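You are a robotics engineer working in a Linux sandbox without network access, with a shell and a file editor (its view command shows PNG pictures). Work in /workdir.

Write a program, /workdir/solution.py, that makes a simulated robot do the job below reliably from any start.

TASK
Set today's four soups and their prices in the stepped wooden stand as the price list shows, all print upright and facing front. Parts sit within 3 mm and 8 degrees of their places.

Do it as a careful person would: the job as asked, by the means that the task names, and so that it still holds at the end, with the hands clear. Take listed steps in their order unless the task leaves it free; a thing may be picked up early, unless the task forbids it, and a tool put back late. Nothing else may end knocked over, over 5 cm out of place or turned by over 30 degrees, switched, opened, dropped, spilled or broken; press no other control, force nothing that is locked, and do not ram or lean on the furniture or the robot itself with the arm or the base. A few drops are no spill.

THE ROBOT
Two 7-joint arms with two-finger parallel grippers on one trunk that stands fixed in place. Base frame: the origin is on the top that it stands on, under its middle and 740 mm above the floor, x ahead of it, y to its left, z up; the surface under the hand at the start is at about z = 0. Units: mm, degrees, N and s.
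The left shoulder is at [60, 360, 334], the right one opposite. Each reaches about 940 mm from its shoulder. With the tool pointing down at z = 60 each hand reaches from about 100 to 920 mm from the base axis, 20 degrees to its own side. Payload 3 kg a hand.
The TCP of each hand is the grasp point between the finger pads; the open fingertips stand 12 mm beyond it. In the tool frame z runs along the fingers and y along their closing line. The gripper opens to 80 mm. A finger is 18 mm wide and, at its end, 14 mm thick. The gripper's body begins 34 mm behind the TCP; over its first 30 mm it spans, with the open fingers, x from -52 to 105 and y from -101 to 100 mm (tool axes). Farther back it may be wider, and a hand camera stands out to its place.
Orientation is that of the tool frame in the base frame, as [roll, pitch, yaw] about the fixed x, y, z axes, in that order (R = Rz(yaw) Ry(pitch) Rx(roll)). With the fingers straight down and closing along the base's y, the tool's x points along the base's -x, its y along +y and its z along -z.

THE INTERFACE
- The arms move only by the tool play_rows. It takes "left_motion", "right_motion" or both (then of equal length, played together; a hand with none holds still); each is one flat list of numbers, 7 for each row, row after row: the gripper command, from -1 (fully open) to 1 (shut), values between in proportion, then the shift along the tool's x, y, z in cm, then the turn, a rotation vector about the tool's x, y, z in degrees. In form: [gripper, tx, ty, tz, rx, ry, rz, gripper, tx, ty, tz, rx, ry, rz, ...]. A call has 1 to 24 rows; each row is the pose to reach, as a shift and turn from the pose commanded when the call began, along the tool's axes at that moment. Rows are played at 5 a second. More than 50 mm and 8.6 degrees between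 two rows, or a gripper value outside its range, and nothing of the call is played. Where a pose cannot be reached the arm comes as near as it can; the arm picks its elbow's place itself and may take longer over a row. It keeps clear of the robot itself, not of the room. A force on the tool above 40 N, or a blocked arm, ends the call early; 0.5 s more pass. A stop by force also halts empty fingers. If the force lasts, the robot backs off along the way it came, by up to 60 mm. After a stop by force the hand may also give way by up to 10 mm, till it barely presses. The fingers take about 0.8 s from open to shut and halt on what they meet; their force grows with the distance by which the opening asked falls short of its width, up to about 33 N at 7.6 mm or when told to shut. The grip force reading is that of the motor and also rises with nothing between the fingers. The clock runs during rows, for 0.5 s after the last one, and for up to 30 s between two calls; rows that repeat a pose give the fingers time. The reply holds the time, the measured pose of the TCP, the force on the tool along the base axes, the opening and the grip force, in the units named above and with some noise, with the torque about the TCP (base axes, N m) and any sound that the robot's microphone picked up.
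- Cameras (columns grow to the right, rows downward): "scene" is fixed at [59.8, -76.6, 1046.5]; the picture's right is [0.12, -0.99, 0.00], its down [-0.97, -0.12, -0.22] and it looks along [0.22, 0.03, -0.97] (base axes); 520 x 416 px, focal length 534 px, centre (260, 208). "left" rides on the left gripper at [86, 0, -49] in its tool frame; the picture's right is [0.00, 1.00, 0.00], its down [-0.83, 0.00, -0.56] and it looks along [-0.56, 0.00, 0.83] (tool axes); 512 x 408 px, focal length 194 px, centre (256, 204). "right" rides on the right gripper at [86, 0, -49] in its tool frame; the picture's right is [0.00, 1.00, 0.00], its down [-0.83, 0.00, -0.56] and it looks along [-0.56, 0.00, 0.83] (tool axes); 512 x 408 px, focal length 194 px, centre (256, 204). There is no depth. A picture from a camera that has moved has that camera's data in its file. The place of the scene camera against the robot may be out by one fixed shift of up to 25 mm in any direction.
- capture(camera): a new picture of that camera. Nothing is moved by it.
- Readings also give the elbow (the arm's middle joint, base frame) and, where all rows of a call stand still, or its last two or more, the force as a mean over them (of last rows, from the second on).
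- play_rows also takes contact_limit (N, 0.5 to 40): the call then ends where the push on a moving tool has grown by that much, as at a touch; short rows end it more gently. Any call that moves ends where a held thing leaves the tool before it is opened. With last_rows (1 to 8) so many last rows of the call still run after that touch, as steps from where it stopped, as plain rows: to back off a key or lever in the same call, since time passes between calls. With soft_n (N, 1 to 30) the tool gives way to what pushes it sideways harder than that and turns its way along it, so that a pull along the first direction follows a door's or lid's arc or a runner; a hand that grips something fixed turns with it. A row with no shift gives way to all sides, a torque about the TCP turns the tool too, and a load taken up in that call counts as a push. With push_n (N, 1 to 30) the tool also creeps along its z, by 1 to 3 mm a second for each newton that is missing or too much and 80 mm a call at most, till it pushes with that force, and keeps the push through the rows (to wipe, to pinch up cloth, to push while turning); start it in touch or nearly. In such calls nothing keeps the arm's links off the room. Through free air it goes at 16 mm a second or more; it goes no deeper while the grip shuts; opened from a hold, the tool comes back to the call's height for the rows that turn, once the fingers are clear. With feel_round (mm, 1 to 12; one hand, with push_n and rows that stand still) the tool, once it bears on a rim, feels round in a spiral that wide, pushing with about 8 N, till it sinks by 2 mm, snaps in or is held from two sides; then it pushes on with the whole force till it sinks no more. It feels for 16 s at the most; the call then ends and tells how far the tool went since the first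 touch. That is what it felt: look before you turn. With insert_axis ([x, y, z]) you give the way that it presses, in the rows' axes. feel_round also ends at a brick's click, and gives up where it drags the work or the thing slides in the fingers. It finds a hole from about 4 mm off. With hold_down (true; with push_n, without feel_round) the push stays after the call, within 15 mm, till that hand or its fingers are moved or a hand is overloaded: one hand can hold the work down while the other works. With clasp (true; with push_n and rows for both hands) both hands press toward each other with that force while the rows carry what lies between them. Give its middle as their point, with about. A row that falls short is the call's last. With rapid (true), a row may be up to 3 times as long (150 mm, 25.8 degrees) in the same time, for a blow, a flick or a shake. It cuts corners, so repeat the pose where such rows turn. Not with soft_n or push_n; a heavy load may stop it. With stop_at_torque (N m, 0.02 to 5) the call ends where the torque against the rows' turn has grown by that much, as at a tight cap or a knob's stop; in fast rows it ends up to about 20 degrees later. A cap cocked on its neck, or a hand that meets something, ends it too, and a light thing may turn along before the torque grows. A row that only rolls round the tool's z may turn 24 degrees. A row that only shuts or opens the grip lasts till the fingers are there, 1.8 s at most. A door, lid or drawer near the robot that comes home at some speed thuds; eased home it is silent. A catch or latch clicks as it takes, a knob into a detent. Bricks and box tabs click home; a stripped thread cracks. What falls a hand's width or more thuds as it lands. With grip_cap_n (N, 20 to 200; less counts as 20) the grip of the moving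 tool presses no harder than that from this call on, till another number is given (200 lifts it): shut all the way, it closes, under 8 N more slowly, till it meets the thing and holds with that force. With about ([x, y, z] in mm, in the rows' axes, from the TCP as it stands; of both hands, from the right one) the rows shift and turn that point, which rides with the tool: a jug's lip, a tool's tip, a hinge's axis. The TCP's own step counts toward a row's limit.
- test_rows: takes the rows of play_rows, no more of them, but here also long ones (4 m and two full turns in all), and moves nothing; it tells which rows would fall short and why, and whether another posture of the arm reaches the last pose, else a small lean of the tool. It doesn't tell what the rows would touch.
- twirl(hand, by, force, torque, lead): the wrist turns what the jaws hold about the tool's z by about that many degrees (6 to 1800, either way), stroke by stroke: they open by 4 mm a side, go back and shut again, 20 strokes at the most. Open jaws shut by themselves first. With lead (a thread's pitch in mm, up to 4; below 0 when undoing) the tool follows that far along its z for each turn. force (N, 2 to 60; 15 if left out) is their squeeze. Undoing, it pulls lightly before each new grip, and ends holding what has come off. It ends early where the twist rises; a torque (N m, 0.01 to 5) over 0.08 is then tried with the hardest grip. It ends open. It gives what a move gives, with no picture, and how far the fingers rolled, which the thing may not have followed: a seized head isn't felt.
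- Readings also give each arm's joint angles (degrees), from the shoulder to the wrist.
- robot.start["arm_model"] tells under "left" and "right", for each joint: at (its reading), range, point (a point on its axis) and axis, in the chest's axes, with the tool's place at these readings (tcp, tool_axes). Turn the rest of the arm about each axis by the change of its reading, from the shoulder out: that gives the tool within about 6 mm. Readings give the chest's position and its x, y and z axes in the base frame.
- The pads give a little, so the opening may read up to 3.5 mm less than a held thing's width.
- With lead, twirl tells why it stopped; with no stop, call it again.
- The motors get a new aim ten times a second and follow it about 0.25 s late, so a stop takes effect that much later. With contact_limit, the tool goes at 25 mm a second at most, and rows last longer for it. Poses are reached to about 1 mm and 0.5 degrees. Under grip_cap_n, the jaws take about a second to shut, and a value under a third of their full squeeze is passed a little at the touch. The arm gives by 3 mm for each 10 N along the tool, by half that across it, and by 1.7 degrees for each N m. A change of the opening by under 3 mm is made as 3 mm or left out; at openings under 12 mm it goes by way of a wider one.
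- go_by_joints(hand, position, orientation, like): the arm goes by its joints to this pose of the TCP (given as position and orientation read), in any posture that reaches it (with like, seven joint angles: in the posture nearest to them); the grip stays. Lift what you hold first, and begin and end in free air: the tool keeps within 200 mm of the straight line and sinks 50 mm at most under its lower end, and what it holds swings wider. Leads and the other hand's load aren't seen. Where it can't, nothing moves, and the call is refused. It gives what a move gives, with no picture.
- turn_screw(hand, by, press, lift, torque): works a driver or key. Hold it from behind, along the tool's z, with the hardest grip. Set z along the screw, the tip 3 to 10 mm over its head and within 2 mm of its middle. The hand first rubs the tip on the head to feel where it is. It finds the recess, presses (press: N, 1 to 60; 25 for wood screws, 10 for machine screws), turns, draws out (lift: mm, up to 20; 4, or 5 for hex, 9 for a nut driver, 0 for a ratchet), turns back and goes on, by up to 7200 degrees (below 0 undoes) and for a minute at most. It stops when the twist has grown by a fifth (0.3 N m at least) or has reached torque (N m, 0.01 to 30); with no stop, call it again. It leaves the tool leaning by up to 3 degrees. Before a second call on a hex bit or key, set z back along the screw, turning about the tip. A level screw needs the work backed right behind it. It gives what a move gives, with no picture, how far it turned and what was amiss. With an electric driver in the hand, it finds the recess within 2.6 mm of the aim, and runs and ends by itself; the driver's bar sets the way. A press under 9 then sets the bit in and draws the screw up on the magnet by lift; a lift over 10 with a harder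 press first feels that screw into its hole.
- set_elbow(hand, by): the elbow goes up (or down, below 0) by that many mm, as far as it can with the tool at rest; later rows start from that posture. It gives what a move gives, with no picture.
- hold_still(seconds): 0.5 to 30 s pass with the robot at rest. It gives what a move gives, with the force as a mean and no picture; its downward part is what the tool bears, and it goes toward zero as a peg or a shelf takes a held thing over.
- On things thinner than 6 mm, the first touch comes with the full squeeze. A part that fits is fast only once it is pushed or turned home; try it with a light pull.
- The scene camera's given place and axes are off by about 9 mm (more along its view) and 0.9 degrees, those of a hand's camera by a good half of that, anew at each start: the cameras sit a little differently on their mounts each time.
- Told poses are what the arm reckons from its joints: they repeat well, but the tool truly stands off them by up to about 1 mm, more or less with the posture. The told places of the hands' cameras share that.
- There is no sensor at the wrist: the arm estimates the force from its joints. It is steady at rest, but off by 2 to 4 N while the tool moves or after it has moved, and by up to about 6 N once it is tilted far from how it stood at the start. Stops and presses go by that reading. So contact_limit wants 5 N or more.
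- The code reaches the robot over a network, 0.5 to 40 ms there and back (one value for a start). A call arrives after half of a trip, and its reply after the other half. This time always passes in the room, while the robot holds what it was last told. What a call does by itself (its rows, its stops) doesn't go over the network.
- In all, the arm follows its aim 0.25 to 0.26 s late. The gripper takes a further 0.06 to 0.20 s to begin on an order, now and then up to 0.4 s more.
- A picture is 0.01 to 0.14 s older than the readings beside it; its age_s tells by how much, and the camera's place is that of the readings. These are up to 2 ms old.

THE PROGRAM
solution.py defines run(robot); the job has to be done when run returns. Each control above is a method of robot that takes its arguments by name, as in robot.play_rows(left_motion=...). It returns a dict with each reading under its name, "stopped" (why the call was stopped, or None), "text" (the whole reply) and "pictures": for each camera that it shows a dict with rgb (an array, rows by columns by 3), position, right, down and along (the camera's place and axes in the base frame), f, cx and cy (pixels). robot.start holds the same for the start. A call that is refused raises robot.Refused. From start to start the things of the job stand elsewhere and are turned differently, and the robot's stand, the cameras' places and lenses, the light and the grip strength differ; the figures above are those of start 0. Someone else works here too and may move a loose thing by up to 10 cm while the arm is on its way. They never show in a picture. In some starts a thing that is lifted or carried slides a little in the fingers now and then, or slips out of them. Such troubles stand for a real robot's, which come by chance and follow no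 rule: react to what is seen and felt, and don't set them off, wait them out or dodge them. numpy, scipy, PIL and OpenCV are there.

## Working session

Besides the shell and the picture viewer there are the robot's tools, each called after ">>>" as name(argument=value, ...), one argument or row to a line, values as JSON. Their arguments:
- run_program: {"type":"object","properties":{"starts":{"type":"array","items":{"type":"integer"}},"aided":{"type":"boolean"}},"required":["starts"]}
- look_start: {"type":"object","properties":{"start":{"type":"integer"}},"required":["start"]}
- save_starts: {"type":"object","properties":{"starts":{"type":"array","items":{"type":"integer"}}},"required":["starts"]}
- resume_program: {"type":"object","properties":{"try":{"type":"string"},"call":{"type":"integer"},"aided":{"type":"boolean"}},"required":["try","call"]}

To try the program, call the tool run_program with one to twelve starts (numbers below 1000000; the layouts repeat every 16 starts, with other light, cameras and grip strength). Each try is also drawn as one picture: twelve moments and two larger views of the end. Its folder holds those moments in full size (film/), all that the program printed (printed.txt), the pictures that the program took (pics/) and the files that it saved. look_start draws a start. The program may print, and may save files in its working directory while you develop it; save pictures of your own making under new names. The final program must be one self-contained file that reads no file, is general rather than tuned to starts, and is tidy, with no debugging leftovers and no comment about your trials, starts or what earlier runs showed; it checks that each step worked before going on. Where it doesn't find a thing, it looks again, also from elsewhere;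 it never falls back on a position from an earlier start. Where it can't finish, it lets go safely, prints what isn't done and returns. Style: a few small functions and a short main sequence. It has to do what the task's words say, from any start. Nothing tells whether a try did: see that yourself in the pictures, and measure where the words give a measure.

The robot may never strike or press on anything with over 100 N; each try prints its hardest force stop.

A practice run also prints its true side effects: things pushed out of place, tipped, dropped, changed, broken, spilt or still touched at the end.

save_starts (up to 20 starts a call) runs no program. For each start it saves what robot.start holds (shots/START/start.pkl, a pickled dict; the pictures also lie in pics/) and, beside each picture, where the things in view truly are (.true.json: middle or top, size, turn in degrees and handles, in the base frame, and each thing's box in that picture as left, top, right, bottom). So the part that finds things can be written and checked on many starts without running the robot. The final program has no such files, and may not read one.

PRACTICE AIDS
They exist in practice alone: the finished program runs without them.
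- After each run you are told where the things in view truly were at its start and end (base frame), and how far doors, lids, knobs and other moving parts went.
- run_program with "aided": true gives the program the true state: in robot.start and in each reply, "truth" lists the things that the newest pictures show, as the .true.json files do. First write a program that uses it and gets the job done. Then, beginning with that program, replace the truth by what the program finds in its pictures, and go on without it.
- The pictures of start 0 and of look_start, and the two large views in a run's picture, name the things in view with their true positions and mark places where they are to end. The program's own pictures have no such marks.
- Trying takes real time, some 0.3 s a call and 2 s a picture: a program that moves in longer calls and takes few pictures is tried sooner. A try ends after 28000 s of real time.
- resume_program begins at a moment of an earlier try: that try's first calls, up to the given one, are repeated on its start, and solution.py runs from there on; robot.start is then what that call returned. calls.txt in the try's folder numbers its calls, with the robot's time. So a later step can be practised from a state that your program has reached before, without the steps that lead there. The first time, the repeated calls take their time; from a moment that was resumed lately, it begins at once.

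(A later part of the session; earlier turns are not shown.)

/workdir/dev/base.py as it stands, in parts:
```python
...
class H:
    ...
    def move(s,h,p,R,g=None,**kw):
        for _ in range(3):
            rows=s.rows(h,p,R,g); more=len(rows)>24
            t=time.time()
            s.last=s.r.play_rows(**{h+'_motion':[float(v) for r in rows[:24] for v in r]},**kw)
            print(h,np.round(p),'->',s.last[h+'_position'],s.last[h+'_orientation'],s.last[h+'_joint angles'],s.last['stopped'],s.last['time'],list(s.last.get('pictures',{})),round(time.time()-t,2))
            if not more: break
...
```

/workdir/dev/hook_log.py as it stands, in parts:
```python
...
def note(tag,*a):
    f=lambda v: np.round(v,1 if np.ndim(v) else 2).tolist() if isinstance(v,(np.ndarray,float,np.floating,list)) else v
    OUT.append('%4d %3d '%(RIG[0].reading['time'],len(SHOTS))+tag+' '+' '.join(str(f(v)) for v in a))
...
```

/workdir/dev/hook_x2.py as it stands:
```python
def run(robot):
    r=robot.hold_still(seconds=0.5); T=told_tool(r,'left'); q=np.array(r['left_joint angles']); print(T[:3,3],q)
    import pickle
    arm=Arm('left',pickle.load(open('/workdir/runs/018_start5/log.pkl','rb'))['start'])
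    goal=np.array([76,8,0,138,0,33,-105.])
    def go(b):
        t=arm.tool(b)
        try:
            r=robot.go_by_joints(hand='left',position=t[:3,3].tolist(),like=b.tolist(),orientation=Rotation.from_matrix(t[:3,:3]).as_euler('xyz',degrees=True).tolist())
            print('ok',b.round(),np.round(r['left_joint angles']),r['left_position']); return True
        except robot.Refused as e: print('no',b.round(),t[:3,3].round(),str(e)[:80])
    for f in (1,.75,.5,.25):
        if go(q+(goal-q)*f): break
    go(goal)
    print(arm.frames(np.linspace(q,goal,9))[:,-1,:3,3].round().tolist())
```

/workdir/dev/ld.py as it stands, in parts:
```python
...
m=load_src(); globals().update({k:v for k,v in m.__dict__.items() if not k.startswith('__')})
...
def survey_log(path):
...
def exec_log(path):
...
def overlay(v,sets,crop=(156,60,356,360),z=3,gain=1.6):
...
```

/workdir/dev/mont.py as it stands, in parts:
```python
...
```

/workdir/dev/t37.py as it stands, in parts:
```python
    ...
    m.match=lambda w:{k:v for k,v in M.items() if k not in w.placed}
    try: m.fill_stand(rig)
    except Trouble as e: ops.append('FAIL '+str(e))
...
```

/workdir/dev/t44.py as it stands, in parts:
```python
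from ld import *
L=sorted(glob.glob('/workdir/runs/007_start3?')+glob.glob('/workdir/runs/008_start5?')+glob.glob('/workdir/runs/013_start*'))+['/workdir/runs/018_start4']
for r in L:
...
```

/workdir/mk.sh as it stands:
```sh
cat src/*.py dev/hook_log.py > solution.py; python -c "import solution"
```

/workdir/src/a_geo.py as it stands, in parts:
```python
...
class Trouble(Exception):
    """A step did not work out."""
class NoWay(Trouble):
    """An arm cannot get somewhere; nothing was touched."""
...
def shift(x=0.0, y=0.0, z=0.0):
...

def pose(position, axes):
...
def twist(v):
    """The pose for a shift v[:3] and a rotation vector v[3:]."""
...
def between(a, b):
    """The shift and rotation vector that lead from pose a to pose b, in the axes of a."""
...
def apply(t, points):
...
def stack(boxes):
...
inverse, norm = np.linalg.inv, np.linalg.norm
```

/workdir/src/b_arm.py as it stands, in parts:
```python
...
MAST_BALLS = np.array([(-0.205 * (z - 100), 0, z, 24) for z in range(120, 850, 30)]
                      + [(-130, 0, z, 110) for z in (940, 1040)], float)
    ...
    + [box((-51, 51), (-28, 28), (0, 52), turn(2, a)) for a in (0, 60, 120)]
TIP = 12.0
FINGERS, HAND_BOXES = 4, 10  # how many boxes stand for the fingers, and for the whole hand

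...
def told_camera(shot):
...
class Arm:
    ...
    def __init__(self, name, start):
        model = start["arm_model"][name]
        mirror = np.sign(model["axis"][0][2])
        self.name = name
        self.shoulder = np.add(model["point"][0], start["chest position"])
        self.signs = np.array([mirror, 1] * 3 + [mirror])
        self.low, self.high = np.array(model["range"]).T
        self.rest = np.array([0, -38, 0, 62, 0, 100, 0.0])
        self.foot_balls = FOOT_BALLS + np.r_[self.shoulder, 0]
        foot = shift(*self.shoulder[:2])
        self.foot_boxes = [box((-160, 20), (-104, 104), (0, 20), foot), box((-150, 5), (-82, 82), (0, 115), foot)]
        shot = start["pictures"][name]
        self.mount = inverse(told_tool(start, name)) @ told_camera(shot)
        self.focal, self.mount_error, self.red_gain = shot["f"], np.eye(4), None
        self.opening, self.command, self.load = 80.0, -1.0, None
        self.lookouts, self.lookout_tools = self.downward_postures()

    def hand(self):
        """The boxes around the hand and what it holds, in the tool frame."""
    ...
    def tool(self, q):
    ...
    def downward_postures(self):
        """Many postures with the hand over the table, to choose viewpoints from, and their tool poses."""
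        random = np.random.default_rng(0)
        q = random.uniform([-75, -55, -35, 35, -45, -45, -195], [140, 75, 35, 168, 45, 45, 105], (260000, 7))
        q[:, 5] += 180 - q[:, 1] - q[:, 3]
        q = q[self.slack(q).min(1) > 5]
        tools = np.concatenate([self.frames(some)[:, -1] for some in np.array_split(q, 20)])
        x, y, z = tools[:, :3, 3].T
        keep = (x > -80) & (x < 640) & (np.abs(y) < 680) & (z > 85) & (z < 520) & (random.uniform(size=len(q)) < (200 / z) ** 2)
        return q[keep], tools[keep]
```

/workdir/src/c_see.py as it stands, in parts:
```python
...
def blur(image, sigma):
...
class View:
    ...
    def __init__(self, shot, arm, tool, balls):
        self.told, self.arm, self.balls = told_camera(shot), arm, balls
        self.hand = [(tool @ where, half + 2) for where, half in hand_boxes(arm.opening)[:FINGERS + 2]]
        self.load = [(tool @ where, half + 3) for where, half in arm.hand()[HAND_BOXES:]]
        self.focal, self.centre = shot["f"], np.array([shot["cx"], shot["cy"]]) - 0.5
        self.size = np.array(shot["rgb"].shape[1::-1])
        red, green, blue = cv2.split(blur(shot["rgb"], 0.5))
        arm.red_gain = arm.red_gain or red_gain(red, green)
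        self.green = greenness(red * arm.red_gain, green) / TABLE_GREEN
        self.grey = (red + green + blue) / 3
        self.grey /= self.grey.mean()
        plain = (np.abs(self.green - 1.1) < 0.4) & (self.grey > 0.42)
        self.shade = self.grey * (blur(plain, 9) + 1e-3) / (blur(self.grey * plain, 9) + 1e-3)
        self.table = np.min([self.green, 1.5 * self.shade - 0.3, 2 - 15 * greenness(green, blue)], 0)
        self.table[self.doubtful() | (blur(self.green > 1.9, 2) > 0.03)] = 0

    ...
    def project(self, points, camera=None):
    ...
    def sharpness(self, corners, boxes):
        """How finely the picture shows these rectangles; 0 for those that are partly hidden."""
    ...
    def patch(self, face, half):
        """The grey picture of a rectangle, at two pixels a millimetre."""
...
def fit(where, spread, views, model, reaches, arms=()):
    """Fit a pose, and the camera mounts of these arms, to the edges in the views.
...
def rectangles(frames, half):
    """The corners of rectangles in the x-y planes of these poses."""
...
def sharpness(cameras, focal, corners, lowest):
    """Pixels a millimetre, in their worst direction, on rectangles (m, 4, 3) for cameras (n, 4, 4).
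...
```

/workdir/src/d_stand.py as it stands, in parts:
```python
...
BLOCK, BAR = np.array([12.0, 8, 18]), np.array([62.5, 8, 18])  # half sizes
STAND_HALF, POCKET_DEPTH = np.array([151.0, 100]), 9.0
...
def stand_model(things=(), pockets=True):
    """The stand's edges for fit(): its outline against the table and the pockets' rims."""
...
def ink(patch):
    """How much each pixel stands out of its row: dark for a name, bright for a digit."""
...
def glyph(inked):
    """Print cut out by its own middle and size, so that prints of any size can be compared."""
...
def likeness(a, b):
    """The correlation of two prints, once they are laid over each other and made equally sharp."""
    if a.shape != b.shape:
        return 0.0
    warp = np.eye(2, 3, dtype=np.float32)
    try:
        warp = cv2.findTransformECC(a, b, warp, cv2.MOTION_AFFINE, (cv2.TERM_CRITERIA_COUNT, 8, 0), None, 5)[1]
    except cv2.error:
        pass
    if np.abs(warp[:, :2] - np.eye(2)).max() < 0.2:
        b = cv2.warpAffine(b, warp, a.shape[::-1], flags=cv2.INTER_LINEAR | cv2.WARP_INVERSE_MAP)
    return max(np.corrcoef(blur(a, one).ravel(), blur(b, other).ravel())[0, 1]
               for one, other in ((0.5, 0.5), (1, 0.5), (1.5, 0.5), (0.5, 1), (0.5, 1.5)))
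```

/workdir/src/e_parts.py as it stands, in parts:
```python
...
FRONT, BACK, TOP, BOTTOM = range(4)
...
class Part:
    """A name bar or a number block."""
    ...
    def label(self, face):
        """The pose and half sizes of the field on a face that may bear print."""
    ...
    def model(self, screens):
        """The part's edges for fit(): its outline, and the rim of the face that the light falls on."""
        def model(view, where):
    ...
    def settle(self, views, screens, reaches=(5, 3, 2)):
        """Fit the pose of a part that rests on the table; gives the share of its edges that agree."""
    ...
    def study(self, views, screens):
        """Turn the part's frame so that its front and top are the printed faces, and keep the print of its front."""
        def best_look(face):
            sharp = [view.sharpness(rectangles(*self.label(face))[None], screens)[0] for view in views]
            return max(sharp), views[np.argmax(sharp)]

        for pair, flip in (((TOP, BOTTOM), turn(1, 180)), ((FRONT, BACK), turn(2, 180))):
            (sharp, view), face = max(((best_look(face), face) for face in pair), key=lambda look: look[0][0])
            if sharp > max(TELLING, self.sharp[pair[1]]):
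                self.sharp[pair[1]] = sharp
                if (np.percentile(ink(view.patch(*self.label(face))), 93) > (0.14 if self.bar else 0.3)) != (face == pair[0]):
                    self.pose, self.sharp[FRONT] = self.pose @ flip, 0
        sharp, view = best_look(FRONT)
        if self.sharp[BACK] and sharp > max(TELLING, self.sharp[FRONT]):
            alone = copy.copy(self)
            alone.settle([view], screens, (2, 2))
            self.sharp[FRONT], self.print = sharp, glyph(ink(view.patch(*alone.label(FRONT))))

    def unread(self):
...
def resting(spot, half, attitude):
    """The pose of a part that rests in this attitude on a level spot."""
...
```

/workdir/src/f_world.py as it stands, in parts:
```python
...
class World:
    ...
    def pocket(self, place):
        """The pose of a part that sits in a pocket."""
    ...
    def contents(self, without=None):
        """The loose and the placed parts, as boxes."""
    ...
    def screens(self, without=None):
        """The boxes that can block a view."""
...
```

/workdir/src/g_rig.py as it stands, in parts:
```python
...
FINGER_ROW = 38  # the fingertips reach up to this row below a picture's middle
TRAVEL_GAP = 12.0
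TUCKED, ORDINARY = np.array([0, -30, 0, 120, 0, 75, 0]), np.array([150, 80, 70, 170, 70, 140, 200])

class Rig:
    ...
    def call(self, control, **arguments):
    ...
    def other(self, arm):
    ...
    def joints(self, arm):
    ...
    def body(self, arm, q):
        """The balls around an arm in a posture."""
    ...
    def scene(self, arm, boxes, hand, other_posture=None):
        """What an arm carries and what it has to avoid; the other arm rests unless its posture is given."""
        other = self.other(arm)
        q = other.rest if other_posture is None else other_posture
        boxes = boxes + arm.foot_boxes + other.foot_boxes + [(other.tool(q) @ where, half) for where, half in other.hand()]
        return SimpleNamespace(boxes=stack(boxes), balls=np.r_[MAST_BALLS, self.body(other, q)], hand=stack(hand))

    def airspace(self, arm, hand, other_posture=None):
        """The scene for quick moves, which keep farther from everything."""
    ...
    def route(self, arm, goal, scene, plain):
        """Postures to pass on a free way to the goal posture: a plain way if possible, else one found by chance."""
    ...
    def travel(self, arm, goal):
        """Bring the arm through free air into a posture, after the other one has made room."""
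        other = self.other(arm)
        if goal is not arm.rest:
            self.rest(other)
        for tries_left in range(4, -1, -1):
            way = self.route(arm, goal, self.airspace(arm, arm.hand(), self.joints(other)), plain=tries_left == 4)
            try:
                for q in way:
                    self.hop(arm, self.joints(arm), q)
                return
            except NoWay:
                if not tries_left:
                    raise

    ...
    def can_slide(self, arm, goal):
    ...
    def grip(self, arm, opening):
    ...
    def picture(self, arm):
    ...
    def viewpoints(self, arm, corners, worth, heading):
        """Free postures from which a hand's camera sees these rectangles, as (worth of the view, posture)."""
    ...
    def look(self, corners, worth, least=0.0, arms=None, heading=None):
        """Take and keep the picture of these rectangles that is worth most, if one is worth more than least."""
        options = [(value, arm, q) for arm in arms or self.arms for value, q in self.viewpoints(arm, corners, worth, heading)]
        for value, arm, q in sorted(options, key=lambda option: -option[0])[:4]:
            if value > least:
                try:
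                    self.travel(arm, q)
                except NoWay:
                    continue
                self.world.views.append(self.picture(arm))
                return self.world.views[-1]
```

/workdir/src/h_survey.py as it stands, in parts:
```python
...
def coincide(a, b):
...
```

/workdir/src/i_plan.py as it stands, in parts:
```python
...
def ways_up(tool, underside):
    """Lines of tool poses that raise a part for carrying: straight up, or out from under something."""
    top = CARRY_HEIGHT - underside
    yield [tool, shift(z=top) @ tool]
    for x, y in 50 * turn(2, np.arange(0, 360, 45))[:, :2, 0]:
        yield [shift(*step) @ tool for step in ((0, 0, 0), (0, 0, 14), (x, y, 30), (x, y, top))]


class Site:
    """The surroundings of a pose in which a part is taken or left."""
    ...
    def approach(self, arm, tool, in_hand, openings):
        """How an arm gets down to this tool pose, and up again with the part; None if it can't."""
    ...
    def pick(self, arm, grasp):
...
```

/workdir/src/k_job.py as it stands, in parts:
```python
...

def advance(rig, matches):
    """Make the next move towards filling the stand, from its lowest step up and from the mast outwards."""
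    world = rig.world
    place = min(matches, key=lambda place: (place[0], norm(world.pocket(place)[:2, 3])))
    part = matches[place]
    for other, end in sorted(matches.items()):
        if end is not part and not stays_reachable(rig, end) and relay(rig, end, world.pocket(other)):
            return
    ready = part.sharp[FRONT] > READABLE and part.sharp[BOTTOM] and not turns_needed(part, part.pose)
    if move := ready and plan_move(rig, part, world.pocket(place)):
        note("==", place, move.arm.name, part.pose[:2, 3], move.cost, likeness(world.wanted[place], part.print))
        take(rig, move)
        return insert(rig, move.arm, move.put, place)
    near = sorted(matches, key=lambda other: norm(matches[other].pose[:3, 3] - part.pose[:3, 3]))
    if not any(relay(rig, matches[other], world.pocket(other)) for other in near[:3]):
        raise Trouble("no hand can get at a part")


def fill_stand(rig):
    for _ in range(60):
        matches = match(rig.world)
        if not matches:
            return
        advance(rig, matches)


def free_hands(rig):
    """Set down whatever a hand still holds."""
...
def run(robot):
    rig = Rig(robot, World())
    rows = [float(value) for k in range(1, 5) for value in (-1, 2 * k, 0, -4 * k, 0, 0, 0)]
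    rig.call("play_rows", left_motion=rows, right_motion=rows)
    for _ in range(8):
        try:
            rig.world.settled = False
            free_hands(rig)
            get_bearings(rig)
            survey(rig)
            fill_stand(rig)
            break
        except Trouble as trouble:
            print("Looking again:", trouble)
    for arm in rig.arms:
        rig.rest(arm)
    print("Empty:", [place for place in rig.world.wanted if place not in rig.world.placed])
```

```bash
cd /workdir/dev && cat > t48.py <<'E'
from ld import *
L=sorted(glob.glob('/workdir/runs/013_start*'))+['/workdir/runs/018_start4','/workdir/runs/018_start5']
OUT=[]
for r in L:
    if '018' in r:
        d,rig,w,view=exec_log(r); S=d['states'][0]; w.stand=S['stand']; w.views=[view(i) for i in range(S['n'])]
        for bar,P,sh,pr in S['parts']: p=Part(BAR if bar else BLOCK,P); p.sharp,p.print=sh,pr; w.parts.append(p)
    else: d,rig,w=survey_log(r)
    for p in w.parts:
        sc=w.screens(p); G=[]
        for v in w.views:
            sh=v.sharpness(rectangles(*p.label(FRONT))[None],sc)[0]
            if sh>0.55:
                g=[]
                for yaw in (15,1.0):
                    a=m.copy.copy(p); a.pose,_=fit(a.pose,[6,6,0,0,0,yaw],[v],a.model(sc),(2,2)); g.append(glyph(ink(v.patch(*a.label(FRONT)))))
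                g.append(glyph(ink(v.patch(*p.label(FRONT)))))
                G.append((sh,g))
        OUT.append((r[-7:],p.bar,w.wanted,G))
pickle.dump(OUT,open('glyphs.pkl','wb')); print(sum(len(o[3]) for o in OUT))
E
cat > t49.py <<'E'
from ld import *
OUT=pickle.load(open('glyphs.pkl','rb'))
DIG={(0,2):'9',(0,3):'4',(0,4):'9',(1,1):'1',(1,2):'0',(1,3):'4',(1,4):'9',(2,2):'8',(2,3):'4',(2,4):'9',(3,1):'1',(3,2):'2',(3,3):'9',(3,4):'9',(0,0):'B',(1,0):'T',(2,0):'M',(3,0):'C'}
def mk(it,tol):
    def lk(a,b):
        warp=np.eye(2,3,dtype=np.float32)
        try: warp=cv2.findTransformECC(a,b,warp,cv2.MOTION_AFFINE,(cv2.TERM_CRITERIA_COUNT,it,0),None,5)[1]
        except cv2.error: pass
        if np.abs(warp[:,:2]-np.eye(2)).max()<tol: b=cv2.warpAffine(b,warp,a.shape[::-1],flags=cv2.INTER_LINEAR|cv2.WARP_INVERSE_MAP)
        return max(np.corrcoef(blur(a,x).ravel(),blur(b,y).ravel())[0,1] for x,y in((.5,.5),(1,.5),(1.5,.5),(.5,1),(.5,1.5)))
    return lk
ref=mk(20,.35); lab=[]
for r,bar,W,G in OUT:
    best=max([(ref(W[k],g),DIG[k]) for sh,gs in G for g in gs for k in W if (k[1]==0)==bar] or [(0,'')])
    lab.append(best[1] if best[0]>(0.85 if bar else .985) else '?')
print(''.join(lab))
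for var in range(3):
  for it,tol in ((8,.2),(20,.35)):
    lk=mk(it,tol)
    for B in (False,True):
        right,wrong=[],[]
        for (r,bar,W,G),l in zip(OUT,lab):
            if bar==B:
                for sh,gs in G:
                    for k in W:
                        if (k[1]==0)==bar: (right if DIG[k]==l else wrong).append((lk(W[k],gs[var]),sh,l,DIG[k]))
        print(var,it,B,len(right),'right pct',np.percentile([x[0] for x in right],[0,1,3,10,50]).round(3)*1000,'wrong',[('%.3f'%x[0],x[2],x[3]) for x in sorted(wrong)[::-1][:40:13]])
E
python t48.py && timeout 400 python t49.py | cut -c1-260
```

```text
342
TB?CM44929???98014991TC?B49?9??4928149190M??????98???29?9?19944???????99??4?40??91??BM?T?999?84??24199?0?MBCT?0?994?1849142999CBTM?194994?04899??92?T??89?194942?094991?TC?B490?119442M998?9TCMB?849904?99?911492
0 8 False 918 right pct [379. 886. 909. 951. 992.] wrong [('0.990', '8', '0'), ('0.980', '8', '0'), ('0.978', '9', '0'), ('0.977', '9', '0')]
0 8 True 51 right pct [751. 756. 823. 914. 963.] wrong [('0.715', '?', 'M'), ('0.658', '?', 'C'), ('0.645', 'T', 'M'), ('0.633', '?', 'T')]
0 20 False 918 right pct [379. 950. 968. 985. 992.] wrong [('0.990', '8', '0'), ('0.980', '8', '0'), ('0.978', '?', '9'), ('0.977', '9', '8')]
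0 20 True 51 right pct [747. 755. 824. 914. 963.] wrong [('0.714', '?', 'M'), ('0.661', '?', 'M'), ('0.648', '?', 'C'), ('0.640', 'B', 'C')]
1 8 False 918 right pct [305. 902. 964. 983. 993.] wrong [('0.990', '8', '0'), ('0.980', '0', '8'), ('0.978', '8', '0'), ('0.977', '0', '8')]
1 8 True 51 right pct [752. 756. 823. 914. 963.] wrong [('0.715', '?', 'M'), ('0.658', 'M', 'C'), ('0.645', 'M', 'T'), ('0.632', '?', 'T')]
1 20 False 918 right pct [305. 961. 972. 984. 993.] wrong [('0.990', '8', '0'), ('0.980', '0', '8'), ('0.978', '8', '0'), ('0.977', '8', '9')]
1 20 True 51 right pct [747. 755. 824. 914. 963.] wrong [('0.715', '?', 'M'), ('0.661', 'M', 'C'), ('0.648', '?', 'C'), ('0.641', 'B', 'M')]
2 8 False 918 right pct [481. 928. 977. 987. 993.] wrong [('0.990', '8', '0'), ('0.982', '8', '0'), ('0.979', '8', '0'), ('0.978', '8', '9')]
2 8 True 51 right pct [755. 761. 826. 916. 965.] wrong [('0.717', '?', 'M'), ('0.660', '?', 'C'), ('0.645', 'T', 'M'), ('0.636', '?', 'C')]
2 20 False 918 right pct [481. 968. 980. 987. 993.] wrong [('0.990', '8', '0'), ('0.982', '8', '0'), ('0.979', '8', '0'), ('0.978', '8', '0')]
2 20 True 51 right pct [750. 760. 828. 916. 965.] wrong [('0.717', '?', 'M'), ('0.660', '?', 'M'), ('0.648', '?', 'C'), ('0.640', 'B', 'M')]
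```

```bash
cd /workdir/dev && cat > t50.py <<'E'
exec(open('t49.py').read().split("ref=mk")[0])
lk=mk(20,.35); last=None; rows=[]
for r,bar,W,G in OUT:
    if r!=last: print(); print(r,end=' '); last=r; rows.append([np.uint8(255*W[k].clip(0,1)) for k in sorted(W) if k[1]]); rows.append([])
    if not G: print('-',end=' '); continue
    sh,gs=max(G,key=lambda g:g[0]); sc={}
    for k in W:
        if (k[1]==0)==bar: sc[DIG[k]]=max(sc.get(DIG[k],0),lk(W[k],gs[2]))
    a,b=sorted(sc,key=sc.get)[::-1][:2]
    if not bar: print('%s%d/%d'%(a,1000*sc[a],1000*sc[b]),end=' '); rows[-1].append(np.uint8(255*gs[2].clip(0,1)))
rows=[np.hstack(r+[np.zeros((32,24),np.uint8)]*(16-len(r)))[::-1] for r in rows]
cv2.imwrite('/tmp/a.png',cv2.resize(np.hstack([np.vstack(rows[:10]),np.vstack(rows[10:20])]),None,fx=1.8,fy=1.8))
E
python t50.py | cut -c1-260
```

```text
start50 4989/943 4995/924 9989/972 2989/884 9995/966 1971/855 - 8954/951 9996/968 8996/982 0994/975 1994/897 4995/918 9996/960 9997/967 1995/796 
start57 4996/934 9993/965 8962/959 9995/977 9981/948 1970/840 4993/933 9996/972 2992/904 8994/978 1995/789 4995/934 9994/968 1996/779 9992/968 0995/982 
start58 - - - - - 9997/971 8996/979 - - - 2989/877 9995/966 - 9990/963 - 1995/792 9994/966 9997/971 4992/925 4995/920 
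start59 - - - - - - 9991/972 9993/972 - - 4993/927 - 4995/945 0991/980 - - 9990/972 1986/849 - - 
start60 - 9993/953 9995/961 9995/957 2840/783 8994/963 4993/923 - - 2993/868 4994/921 1994/743 9992/951 9990/943 - 9486/480 8942/934 
start61 0993/963 8940/926 9995/955 9996/955 4994/900 1964/843 1994/771 8996/975 4995/906 9994/955 1994/757 4993/906 2989/849 9996/957 9996/955 9996/956 
start62 1996/798 9994/973 4997/945 9996/975 9994/972 4997/946 8969/964 0995/984 4993/942 8994/989 9993/965 9994/974 2863/745 - 9994/970 2986/900 
start63 - - 8995/981 9995/966 8961/948 1994/774 9993/969 4997/924 9997/968 4985/937 2992/886 2835/779 0992/975 9994/976 4996/927 9997/969 9993/963 1995/784 - 
_start4 4994/935 9995/969 0995/979 8966/953 1995/792 1996/785 9990/955 4995/932 4995/930 2991/896 9996/968 9995/969 8992/973 1969/856 9995/963 
_start5 8995/985 4996/934 9994/973 9997/976 0996/986 4996/941 8969/965 9997/972 9997/977 1969/868 9996/972 1994/785 1995/804 4994/934 9995/972 2990/911 
```

View /tmp/a.png

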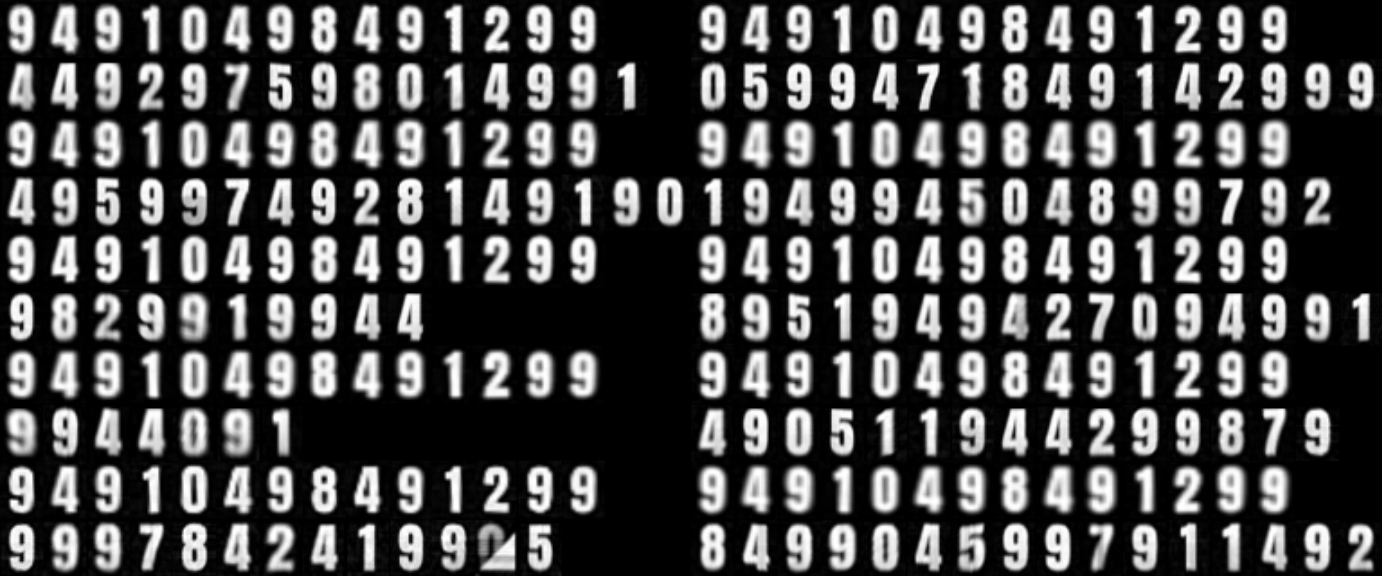

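```bash
cd /workdir && python - <<'E'
s=open('src/e_parts.py').read()
s=s.replace("""            alone = copy.copy(self)
            alone.settle([view], screens, (2, 2))
            self.sharp[FRONT], self.print = sharp, glyph(ink(view.patch(*alone.label(FRONT))))
""","""            self.sharp[FRONT], self.print = sharp, glyph(ink(view.patch(*self.label(FRONT))))
""")
open('src/e_parts.py','w').write(s)
s=open('src/d_stand.py').read()
s=s.replace("(cv2.TERM_CRITERIA_COUNT, 8, 0)","(cv2.TERM_CRITERIA_COUNT, 20, 0)").replace(".max() < 0.2:",".max() < 0.27:")
open('src/d_stand.py','w').write(s)
E
cd dev && cat > t51.py <<'E'
from ld import *
d,rig,w,view=exec_log('/workdir/runs/018_start4')
ims=[]
for i,s in enumerate(d['shots']):
    if s['load']:
        v=view(i); p=v.held.part
        E=[apply(p.pose,e[:,0]) for _,e,_ in p.model([])(v,p.pose)]
        x,y=np.int32(v.project(p.pose[:3,3]))
        ims.append(overlay(v,[(E[0],(0,255,255)),(E[1],(0,0,255))],(x-45,y-50,x+45,y+50),5,1.7)); print(i,x,y)
cv2.imwrite('/tmp/a.png',np.hstack(ims[:3]))
E
python t51.py
```

```text
47 255 285
48 256 287
51 255 282
54 255 283
55 255 284
```

View /tmp/a.png

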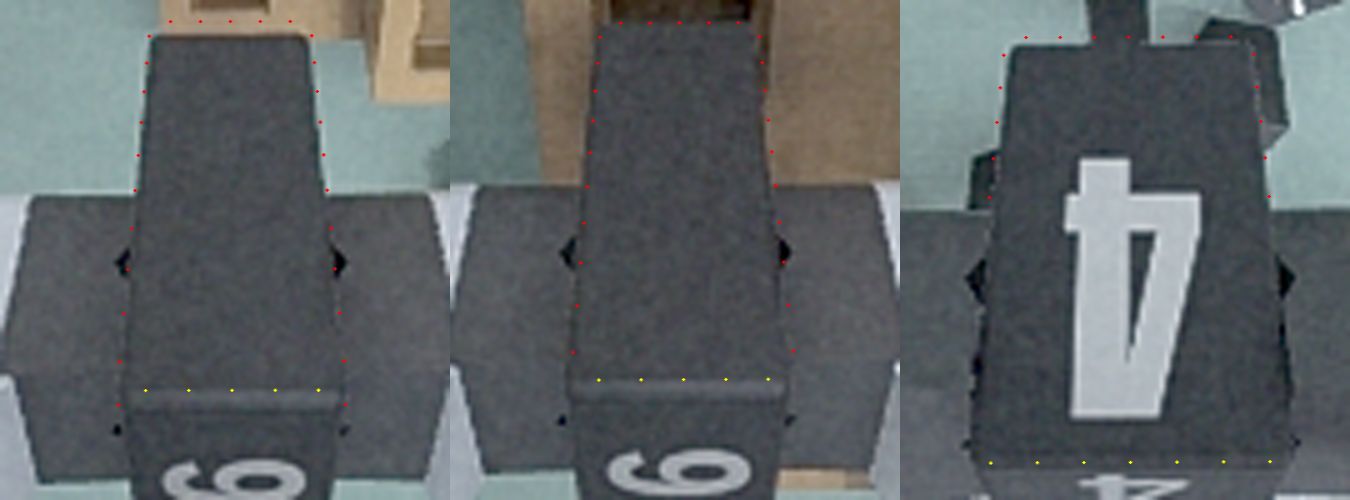

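```bash
cd /workdir && cp -r src old/src_ctx5_begin && python - <<'E'
def sub(f,*pairs):
    s=open('src/'+f).read()
    for a,b in zip(pairs[::2],pairs[1::2]):
        assert s.count(a)==1,(f,a,s.count(a))
        s=s.replace(a,b)
    open('src/'+f,'w').write(s)
sub('b_arm.py',
'''        self.low, self.high = np.array(model["range"]).T
''','''        self.low, self.high = np.clip(np.transpose(model["range"]), -UNTWISTED, UNTWISTED)
''',
'''TIP = 12.0
''','''UNTWISTED = np.array([180, 180, 90, 180, 85, 180, 360])  # go_by_joints may find no way out of postures beyond this
TIP = 12.0
''')
sub('g_rig.py',
'''        return SimpleNamespace(boxes=stack(boxes), balls=np.r_[MAST_BALLS, self.body(other, q)], hand=stack(hand))
''','''        return SimpleNamespace(boxes=stack(boxes), balls=np.r_[MAST_BALLS, self.body(other, q) + (0, 0, 0, ARM_GAP)], hand=stack(hand))
''',
'''TRAVEL_GAP = 12.0
''','''TRAVEL_GAP, ARM_GAP = 12.0, 25.0
''',
'''        options = [(value, arm, q) for arm in arms or self.arms for value, q in self.viewpoints(arm, corners, worth, heading)]
        for value, arm, q in sorted(options, key=lambda option: -option[0])[:4]:
            if value > least:
                try:
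                    self.travel(arm, q)
                except NoWay:
                    continue
                self.world.views.append(self.picture(arm))
                return self.world.views[-1]
''','''        for _ in range(8):
            options = [(value, arm, q) for arm in arms or self.arms for value, q in self.viewpoints(arm, corners, worth, heading)]
            value, arm, q = max(options, key=lambda option: option[0], default=(least, None, None))
            if value <= least:
                return None
            try:
                self.travel(arm, q)
            except NoWay:
                arm.give_up_lookouts_near(q)
                continue
            self.world.views.append(self.picture(arm))
            return self.world.views[-1]
''',
'''        for tries_left in range(4, -1, -1):
            way = self.route(arm, goal, self.airspace(arm, arm.hand(), self.joints(other)), plain=tries_left == 4)
''','''        for tries_left in range(3, -1, -1):
            way = self.route(arm, goal, self.airspace(arm, arm.hand(), self.joints(other)), plain=tries_left == 3)
''')
sub('b_arm.py',
'''        return q[keep], tools[keep]
''','''        return q[keep], tools[keep]

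    def give_up_lookouts_near(self, q):
        keep = norm(self.lookout_tools[:, :3, 3] - self.tool(q)[:3, 3], axis=1) > 50
        self.lookouts, self.lookout_tools = self.lookouts[keep], self.lookout_tools[keep]
''')
sub('i_plan.py','((0, 0, 0), (0, 0, 14), (x, y, 30), (x, y, top))','((0, 0, 0), (0, 0, 27), (x, y, 36), (x, y, top))')
E
cat > dev/sub.py <<'E'
def sub(f,*pairs):
    s=open('/workdir/src/'+f).read()
    for a,b in zip(pairs[::2],pairs[1::2]):
        assert s.count(a)==1,(f,a,s.count(a))
        s=s.replace(a,b)
    open('/workdir/src/'+f,'w').write(s)
E
cd dev && (timeout 570 python t37.py 0 1 2 3 4 5 6 7 > /tmp/o1 2>&1 & timeout 570 python t37.py 8 9 10 11 12 13 14 15 > /tmp/o2 2>&1; wait; cat /tmp/o1 /tmp/o2 | cut -c1-520)
```

```text
0 59s 18 l220>R[  88 -214][ 285 -210] r107>R[461  15][ 425 -560] l210>04 l161>03 r46>02 r95>00 r46>R[ 493 -247][ 425 -245] l169>14 r45>R[ 519 -344][ 460 -420] r53>13 l119>R[ 218 -274][ 215 -280] l125>12 l92>11 r174>10 l107>24 r72>23 r244>R[ 112 -454][ 320 -525] r123>22 r35>20 l149>34 l138>33 l62>32 l49>31 r49>30
1 13s 18 l58>00 l287>R[ 60 -79][ 180 -210] l101>02 l149>03 l186>04 r48>10 l54>11 r101>12 r58>13 l327>R[ 93 -32][ 180 -210] l105>14 r98>20 r28>22 l53>23 r27>24 r181>30 r54>31 l101>32 r151>33 r73>R[148  82][180 105] r40>34
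2 19s 18 r112>00 l145>02 r184>R[ 145 -462][ 215 -560] r278>03 l240>04 l41>10 l49>11 l155>12 r144>13 l176>14 l110>20 r31>22 l50>R[ 220 -169][ 180 -140] l56>23 r77>R[ 521 -327][ 460 -490] r109>24 r55>30 r33>31 l54>32 l275>33 r356>34
3 24s 18 r171>R[503 156][180 140] r48>04 l142>03 r97>02 l189>00 l55>14 l107>13 r51>12 l61>11 l362>10 l253>24 l46>23 l92>22 l331>R[175 295][ 425 -350] r57>20 l43>34 l44>33 l48>32 r89>31 l22>30
4 55s 18 l51>02 l119>03 r298>04 r169>00 r35>12 l195>R[ 185 -294][ 390 -315] l54>11 r79>13 r94>14 l37>10 r214>22 r269>R[ 131 -458][ 285 -560] r111>23 r93>24 r186>20 l139>32 r47>31 l106>33 r145>R[ 542 -310][ 460 -385] r31>34 r183>30
5 47s 18 r183>00 l203>02 r393>03 r30>04 l39>10 l58>11 r233>12 l52>13 r169>R[ 165 -429][ 285 -560] r121>14 r132>20 l140>22 r34>23 l58>24 r51>30 l205>31 l50>32 r59>33 r103>34
6 30s 18 l110>04 r55>03 r99>02 l133>R[185 513][ 390 -315] r141>00 l162>R[116 -26][180 -35] l88>14 r175>R[ 70 164][180  70] r54>13 l172>R[393   7][ 425 -140] r55>12 r60>11 l46>R[304 583][ 390 -315] r88>10 l46>24 l41>23 l99>22 r97>R[147 186][ 320 -210] r109>20 l40>34 l39>33 r102>32 l172>31 l163>R[285 455][ 355 -175] l60>30
8 58s 18 r64>02 l212>03 l53>04 l76>00 r72>12 r112>R[ 463 -177][ 390 -245] l48>11 l92>R[ 236 -324][ 285 -385] l102>13 l91>14 r168>10 l47>22 r76>23 l56>24 l336>R[ 53 209][215 280] r126>20 r110>32 l49>R[ 167 -100][ 180 -175] l122>31 r39>33 r42>34 l28>30
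9 27s 18 r516>R[210 204][ 425 -315] l161>R[ 73 -77][ 180 -105] l83>00 l84>02 r121>R[101  78][180 -35] l36>03 l209>04 r52>10 l78>11 r159>R[118 202][180 140] r115>12 l69>13 l213>14 l7>R[527 476][ 425 -315] r52>20 r155>22 l290>23 l83>R[193  60][180 -70] r115>24 l86>R[234 541][ 180 -140] l137>30 r54>R[486 -24][390 -70] r46>31 l141>R[280  -5][ 180 -105] r222>32 r81>33 r118>34
10 33s 18 r334>R[95 14][ 390 -420] r202>R[238   1][180 -35] r92>02 l4>R[470 335][495 455] l119>00 l20>R[115 -94][ 180 -105] l78>03 l70>04 r37>11 l139>12 r115>R[104 184][ 495 -490] r32>10 r66>13 r80>R[132  86][180  70] r85>14 l98>22 l86>R[390 320][460 455] l35>20 r306>23 r37>24 l167>R[ 191 -280][ 215 -315] l117>31 l90>32 r108>R[261 269][ 460 -455] r30>30 r67>33 r153>34
11 87s 18 l616>R[107 233][390 385] l78>00 l93>02 r76>R[ 272 -537][ 320 -560] r73>03 l54>04 l9>R[420 217][460 350] l34>10 r66>R[ 399 -424][ 425 -490] r34>11 r43>12 l48>13 r9>R[ 443 -154][ 390 -175] r37>14 r255>20 r39>R[ 506 -191][ 390 -175] r37>22 l129>R[  88 -162][ 285 -175] l57>23 l62>R[ 209 -213][ 215 -210] l88>24 r100>R[297 255][460 350] l74>30 l49>31 r33>32 l181>R[ 209 -396][ 215 -245] l94>33 r274>34
12 36s 18 r133>R[479 -81][ 495 -455] l92>02 r30>R[ 401 -412][ 390 -420] r64>03 l53>04 r465>R[481 181][ 355 -490] r85>00 l19>R[ 282 -160][ 180 -140] l97>12 r29>R[158  69][180  70] r51>11 l27>R[ 287 -367][ 215 -420] l237>13 l91>R[ 226 -304][ 250 -315] l53>14 l29>R[566 340][460 420] l79>10 r75>22 r79>R[ 478 -165][ 460 -350] r30>23 l110>R[  69 -125][ 180 -140] l90>24 r160>20 l294>R[ 80 -26][ 215 -315] l130>32 r33>31 r7>R[ 440 -252][ 390 -245] l48>33 r290>34 l137>R[225 354][460 420] l24>30
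13 91s 17 l249>00 l92>02 r101>R[454 -14][ 460 -140] r58>03 r98>04 l265>10 r82>11 r76>R[438  52][ 460 -140] r50>12 r64>13 r173>14 l105>20 r217>22 r292>23 r132>24 l201>30 r90>31 r277>32 l86>R[ 207 -283][ 250 -280] r374>33 FAIL no hand can get at a part
14 35s 18 r136>R[ 460 -177][ 495 -525] r111>00 l100>02 l93>R[450  97][425 315] l50>03 l153>04 r143>R[ 83 160][215 280] r134>10 r131>11 r236>R[ 130 -453][ 215 -420] l197>12 r139>13 l99>14 r72>20 r45>22 r68>23 l110>24 l32>30 l302>31 l164>R[ 155 -226][ 425 -350] r32>32 r100>33 r97>R[ 478 -228][ 425 -350] r70>34
15 43s 18 r284>R[121 224][ 320 -385] l471>R[478 263][ 495 -420] r170>R[506  17][ 425 -175] l113>04 l94>03 l97>02 r180>00 l45>14 l47>13 r96>12 r101>R[121  73][ 180 -105] l65>11 r51>10 l101>24 r105>R[ 526 -164][ 460 -175] l46>23 r59>22 l257>R[224 382][ 250 -385] l138>20 l86>34 r52>33 l42>32 l45>31 l89>30
```

```bash
cd /workdir && cat > src/j_handle.py <<'E'


# ------------------------------------------------------------------ handling

TOUCH = 8.0  # N


@contextlib.contextmanager
def visit(rig, arm, approach):
    """Hover over a site, and be above it again afterwards; an approach that goes wrong is not tried again."""
    try:
        rig.travel(arm, approach.posture)
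        try:
            yield
        finally:
            for tool in approach.way[1:]:
                if tool[2, 3] > rig.tool(arm)[2, 3] + 3:
                    rig.slide(arm, tool, 15)
    except NoWay:
        rig.world.failures.append((arm, approach.way[0]))
        raise


def lower(rig, arm, tools, short=0.0):
    """Go down along these poses until a touch, which may come up to short before the last one."""
    for tool in tools:
        if not rig.can_slide(arm, tool):
            raise NoWay(f"the {arm.name} arm cannot go down here")
        if rig.slide(arm, tool, 12, contact_limit=TOUCH) and rig.tool(arm)[2, 3] > tools[-1][2, 3] + short + 1.5:
            rig.world.failures.append((arm, tools[-1]))
            raise Trouble("the hand met something on its way down")


def seen_in_hand(view, load, guess):
    """The pose in the tool frame at which a picture shows the held part, and the share of its edges that agree."""
    free = np.arange(3) != load.across
    seen, share = fit(view.tool @ guess, np.r_[4 * free, 8 * ~free] + 0.3, [view], load.part.model([]), [6, 4, 2, 2])
    return inverse(view.tool) @ seen, share


def take(rig, move):
    """Grip a part where a last picture shows it, and lift it."""
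    world, arm, grasp, part = rig.world, move.arm, move.grasp, move.grasp.part
    rig.grip(arm, move.pick.opening)
    with visit(rig, arm, move.pick):
        seen = copy.copy(part)
        share = seen.settle([rig.picture(arm)], world.screens(part))
        note("take", share, between(part.pose, seen.pose)[[0, 1, 5]], rig.joints(arm).round())
        if share < 0.5 or not coincide(part, seen):
            raise Trouble("a part is no longer where it was")
        way = move.pick.way = [seen.pose @ inverse(part.pose) @ tool for tool in move.pick.way]
        lower(rig, arm, way[-2::-1])
        miss = between(rig.tool(arm), way[0])
        rig.grip(arm, 0)
        if abs(arm.opening - grasp.width) > 3:
            rig.grip(arm, move.pick.opening)
            world.failures.append((arm, way[0]))
            raise Trouble("the fingers did not close on the part")
        grasp.in_hand = twist(miss * (1, 0, 1, 0, 1, 0)) @ grasp.in_hand
        arm.load, part.handled, world.views = grasp, True, []
        world.parts.remove(part)
        grasp.looked, share = seen_in_hand(rig.picture(arm), grasp, grasp.in_hand)
        note("gripped", share, between(grasp.in_hand, grasp.looked), miss)


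def has_slid(view):
    """Whether a picture shows the held part elsewhere between the fingers than before; if so, it is noted where."""
    load = view.arm.load
    seen, share = seen_in_hand(view, load, load.looked)
    slide = between(load.looked, seen)
    note("held", share, slide)
    if norm(slide[:3]) > 2 or norm(slide[3:]) > 2.5:
        load.in_hand, load.looked = load.in_hand @ twist(slide), seen
        return True


def carry(rig, arm, put):
    """Bring the held part over its goal, anew if it has slid; gives the approach and a picture from there."""
    for _ in range(3):
        with visit(rig, arm, put):
            view = rig.picture(arm)
        if not has_slid(view):
            return put, view
        put = Site(rig, arm.load.part, put.where).put(arm, arm.load)
        if not put:
            break
    raise NoWay("a part has slid too far in the fingers")


def let_go(rig, arm, opening):
    arm.load = None
    rig.grip(arm, opening)


def set_down(rig, arm, put):
    """Leave the held part on the table, and see how it stands."""
    world, part = rig.world, arm.load.part
    put, _ = carry(rig, arm, put)
    with visit(rig, arm, put):
        lower(rig, arm, put.way[-2:0:-1] + [shift(z=-8) @ put.way[0]], 18)
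        note("set", between(put.way[0], rig.tool(arm))[:3])
        let_go(rig, arm, put.opening)
    level = np.abs(put.where[2, :3]).argmax()
    lean = Rotation.align_vectors([0, 0, np.sign(put.where[2, level])], put.where[:3, level])[0]
    part.pose = resting(shift(*put.where[:2, 3]), part.half, pose((0, 0, 0), lean.as_matrix() @ put.where[:3, :3]))
    world.parts.append(part)
    world.views = [rig.picture(arm)]
    share = part.settle(world.views, world.screens(part), (8, 5, 3, 2))
    note("stands", share, between(put.where, part.pose))
    if share < 0.6:
        raise Trouble("a part did not stay where it was set down")


def aim(rig, view, place):
    """The tool pose that seats the held part, by what a picture shows of the stand."""
    world = rig.world
    stand, share = fit(world.stand, [3, 3, 0, 0, 0, 1], [view], stand_model(world.contents()), [3, 2])
    note("aim", share, between(world.stand, stand)[[0, 1, 5]])
    if share > 0.6:
        world.stand = stand
    return world.pocket(place) @ inverse(view.arm.load.in_hand)


def insert(rig, arm, put, place):
    """Seat the held part in its pocket, by feel if it meets the rim, and see that it sits there."""
    world, part = rig.world, arm.load.part
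    put, view = carry(rig, arm, put)
    with visit(rig, arm, put):
        seat = aim(rig, view, place)
        put.way = [seat @ inverse(put.way[0]) @ tool for tool in put.way]
        lower(rig, arm, put.way[-2:0:-1] + [shift(z=POCKET_DEPTH + 5) @ seat])
        view = rig.picture(arm)
        if has_slid(view):
            raise NoWay("a part has slid in the fingers")
        seat = aim(rig, view, place)
        lower(rig, arm, [shift(z=POCKET_DEPTH + 3) @ seat, shift(z=-5) @ seat], POCKET_DEPTH + 9)
        note("insert", between(world.pocket(place), rig.tool(arm) @ arm.load.in_hand), rig.reading[arm.name + "_wrist_force"])
        if rig.tool(arm)[2, 3] > seat[2, 3] + 2.5:
            rig.call("play_rows", **{arm.name + "_motion": [1, 0, 0, 0, 0, 0, 0] * 4}, push_n=TOUCH, feel_round=4,
                     insert_axis=(-rig.tool(arm)[2, :3]).tolist())
            note("felt", between(world.pocket(place), rig.tool(arm) @ arm.load.in_hand), str(rig.reading["stopped"])[:80])
        if rig.tool(arm)[2, 3] > seat[2, 3] + 4:
            raise NoWay("a part did not go into its pocket")
        let_go(rig, arm, put.opening)
        world.placed[place] = part
    view = rig.picture(arm)
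    world.stand = fit(world.stand, [3, 3, 0, 0, 0, 1], [view], stand_model(world.contents()), [3, 2])[0]
    seen, share = fit(world.pocket(place), [2, 2, 4, 2, 4, 2], [view], part.model(world.screens(part)), [4, 2, 2])
    note("seated", share, between(world.pocket(place), seen))
E
python - <<'E'
import sys; sys.path.insert(0,'dev')
from sub import sub
sub('c_see.py','self.told, self.arm, self.balls = told_camera(shot), arm, balls','self.told, self.arm, self.tool, self.balls = told_camera(shot), arm, tool, balls')
sub('g_rig.py','''        other = self.other(arm)
        if goal is not arm.rest:
''','''        other = self.other(arm)
        if np.abs(between(self.tool(arm), arm.tool(goal))).max() < 3:
            return
        if goal is not arm.rest:
''')
sub('k_job.py','''        advance(rig, matches)
''','''        try:
            advance(rig, matches)
        except NoWay:
            free_hands(rig)
''','for _ in range(60):','for _ in range(90):','for _ in range(8):','for _ in range(10):')
E
sh mk.sh; cd dev; timeout 300 python t37.py 7 | cut -c1-500
```

```text
(no output)
```

```bash
cd /workdir/dev; sed -i 's/^    try: m.fill_stand(rig)/    import signal; signal.signal(signal.SIGALRM,lambda *a:(__import__("traceback").print_stack(limit=9),(_ for _ in ()).throw(Trouble("timeout")))); signal.alarm(200)\n    try: m.fill_stand(rig)/' t37.py; timeout 300 python t37.py 7 2>&1 | grep -v '^    ' | cut -c1-700
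```

```text
  File "/workdir/src/k_job.py", line 75, in fill_stand
  File "/workdir/src/k_job.py", line 65, in advance
  File "/workdir/src/k_job.py", line 65, in <genexpr>
  File "/workdir/src/k_job.py", line 42, in relay
  File "/workdir/src/i_plan.py", line 157, in plan_relay
  File "/workdir/src/i_plan.py", line 94, in put
  File "/workdir/src/i_plan.py", line 85, in approach
  File "/workdir/src/b_arm.py", line 114, in follow
  File "/workdir/dev/t37.py", line 23, in <lambda>
7 200s 0 r157>R[272 418][ 320 -385] l4>R[465 378][460 455] l7>R[460 455][460 455] l7>R[460 455][460 455] l7>R[460 455][460 455] l7>R[460 455][460 455] l7>R[460 455][460 455] l7>R[460 455][460 455] l7>R[460 455][460 455] FAIL timeout
```

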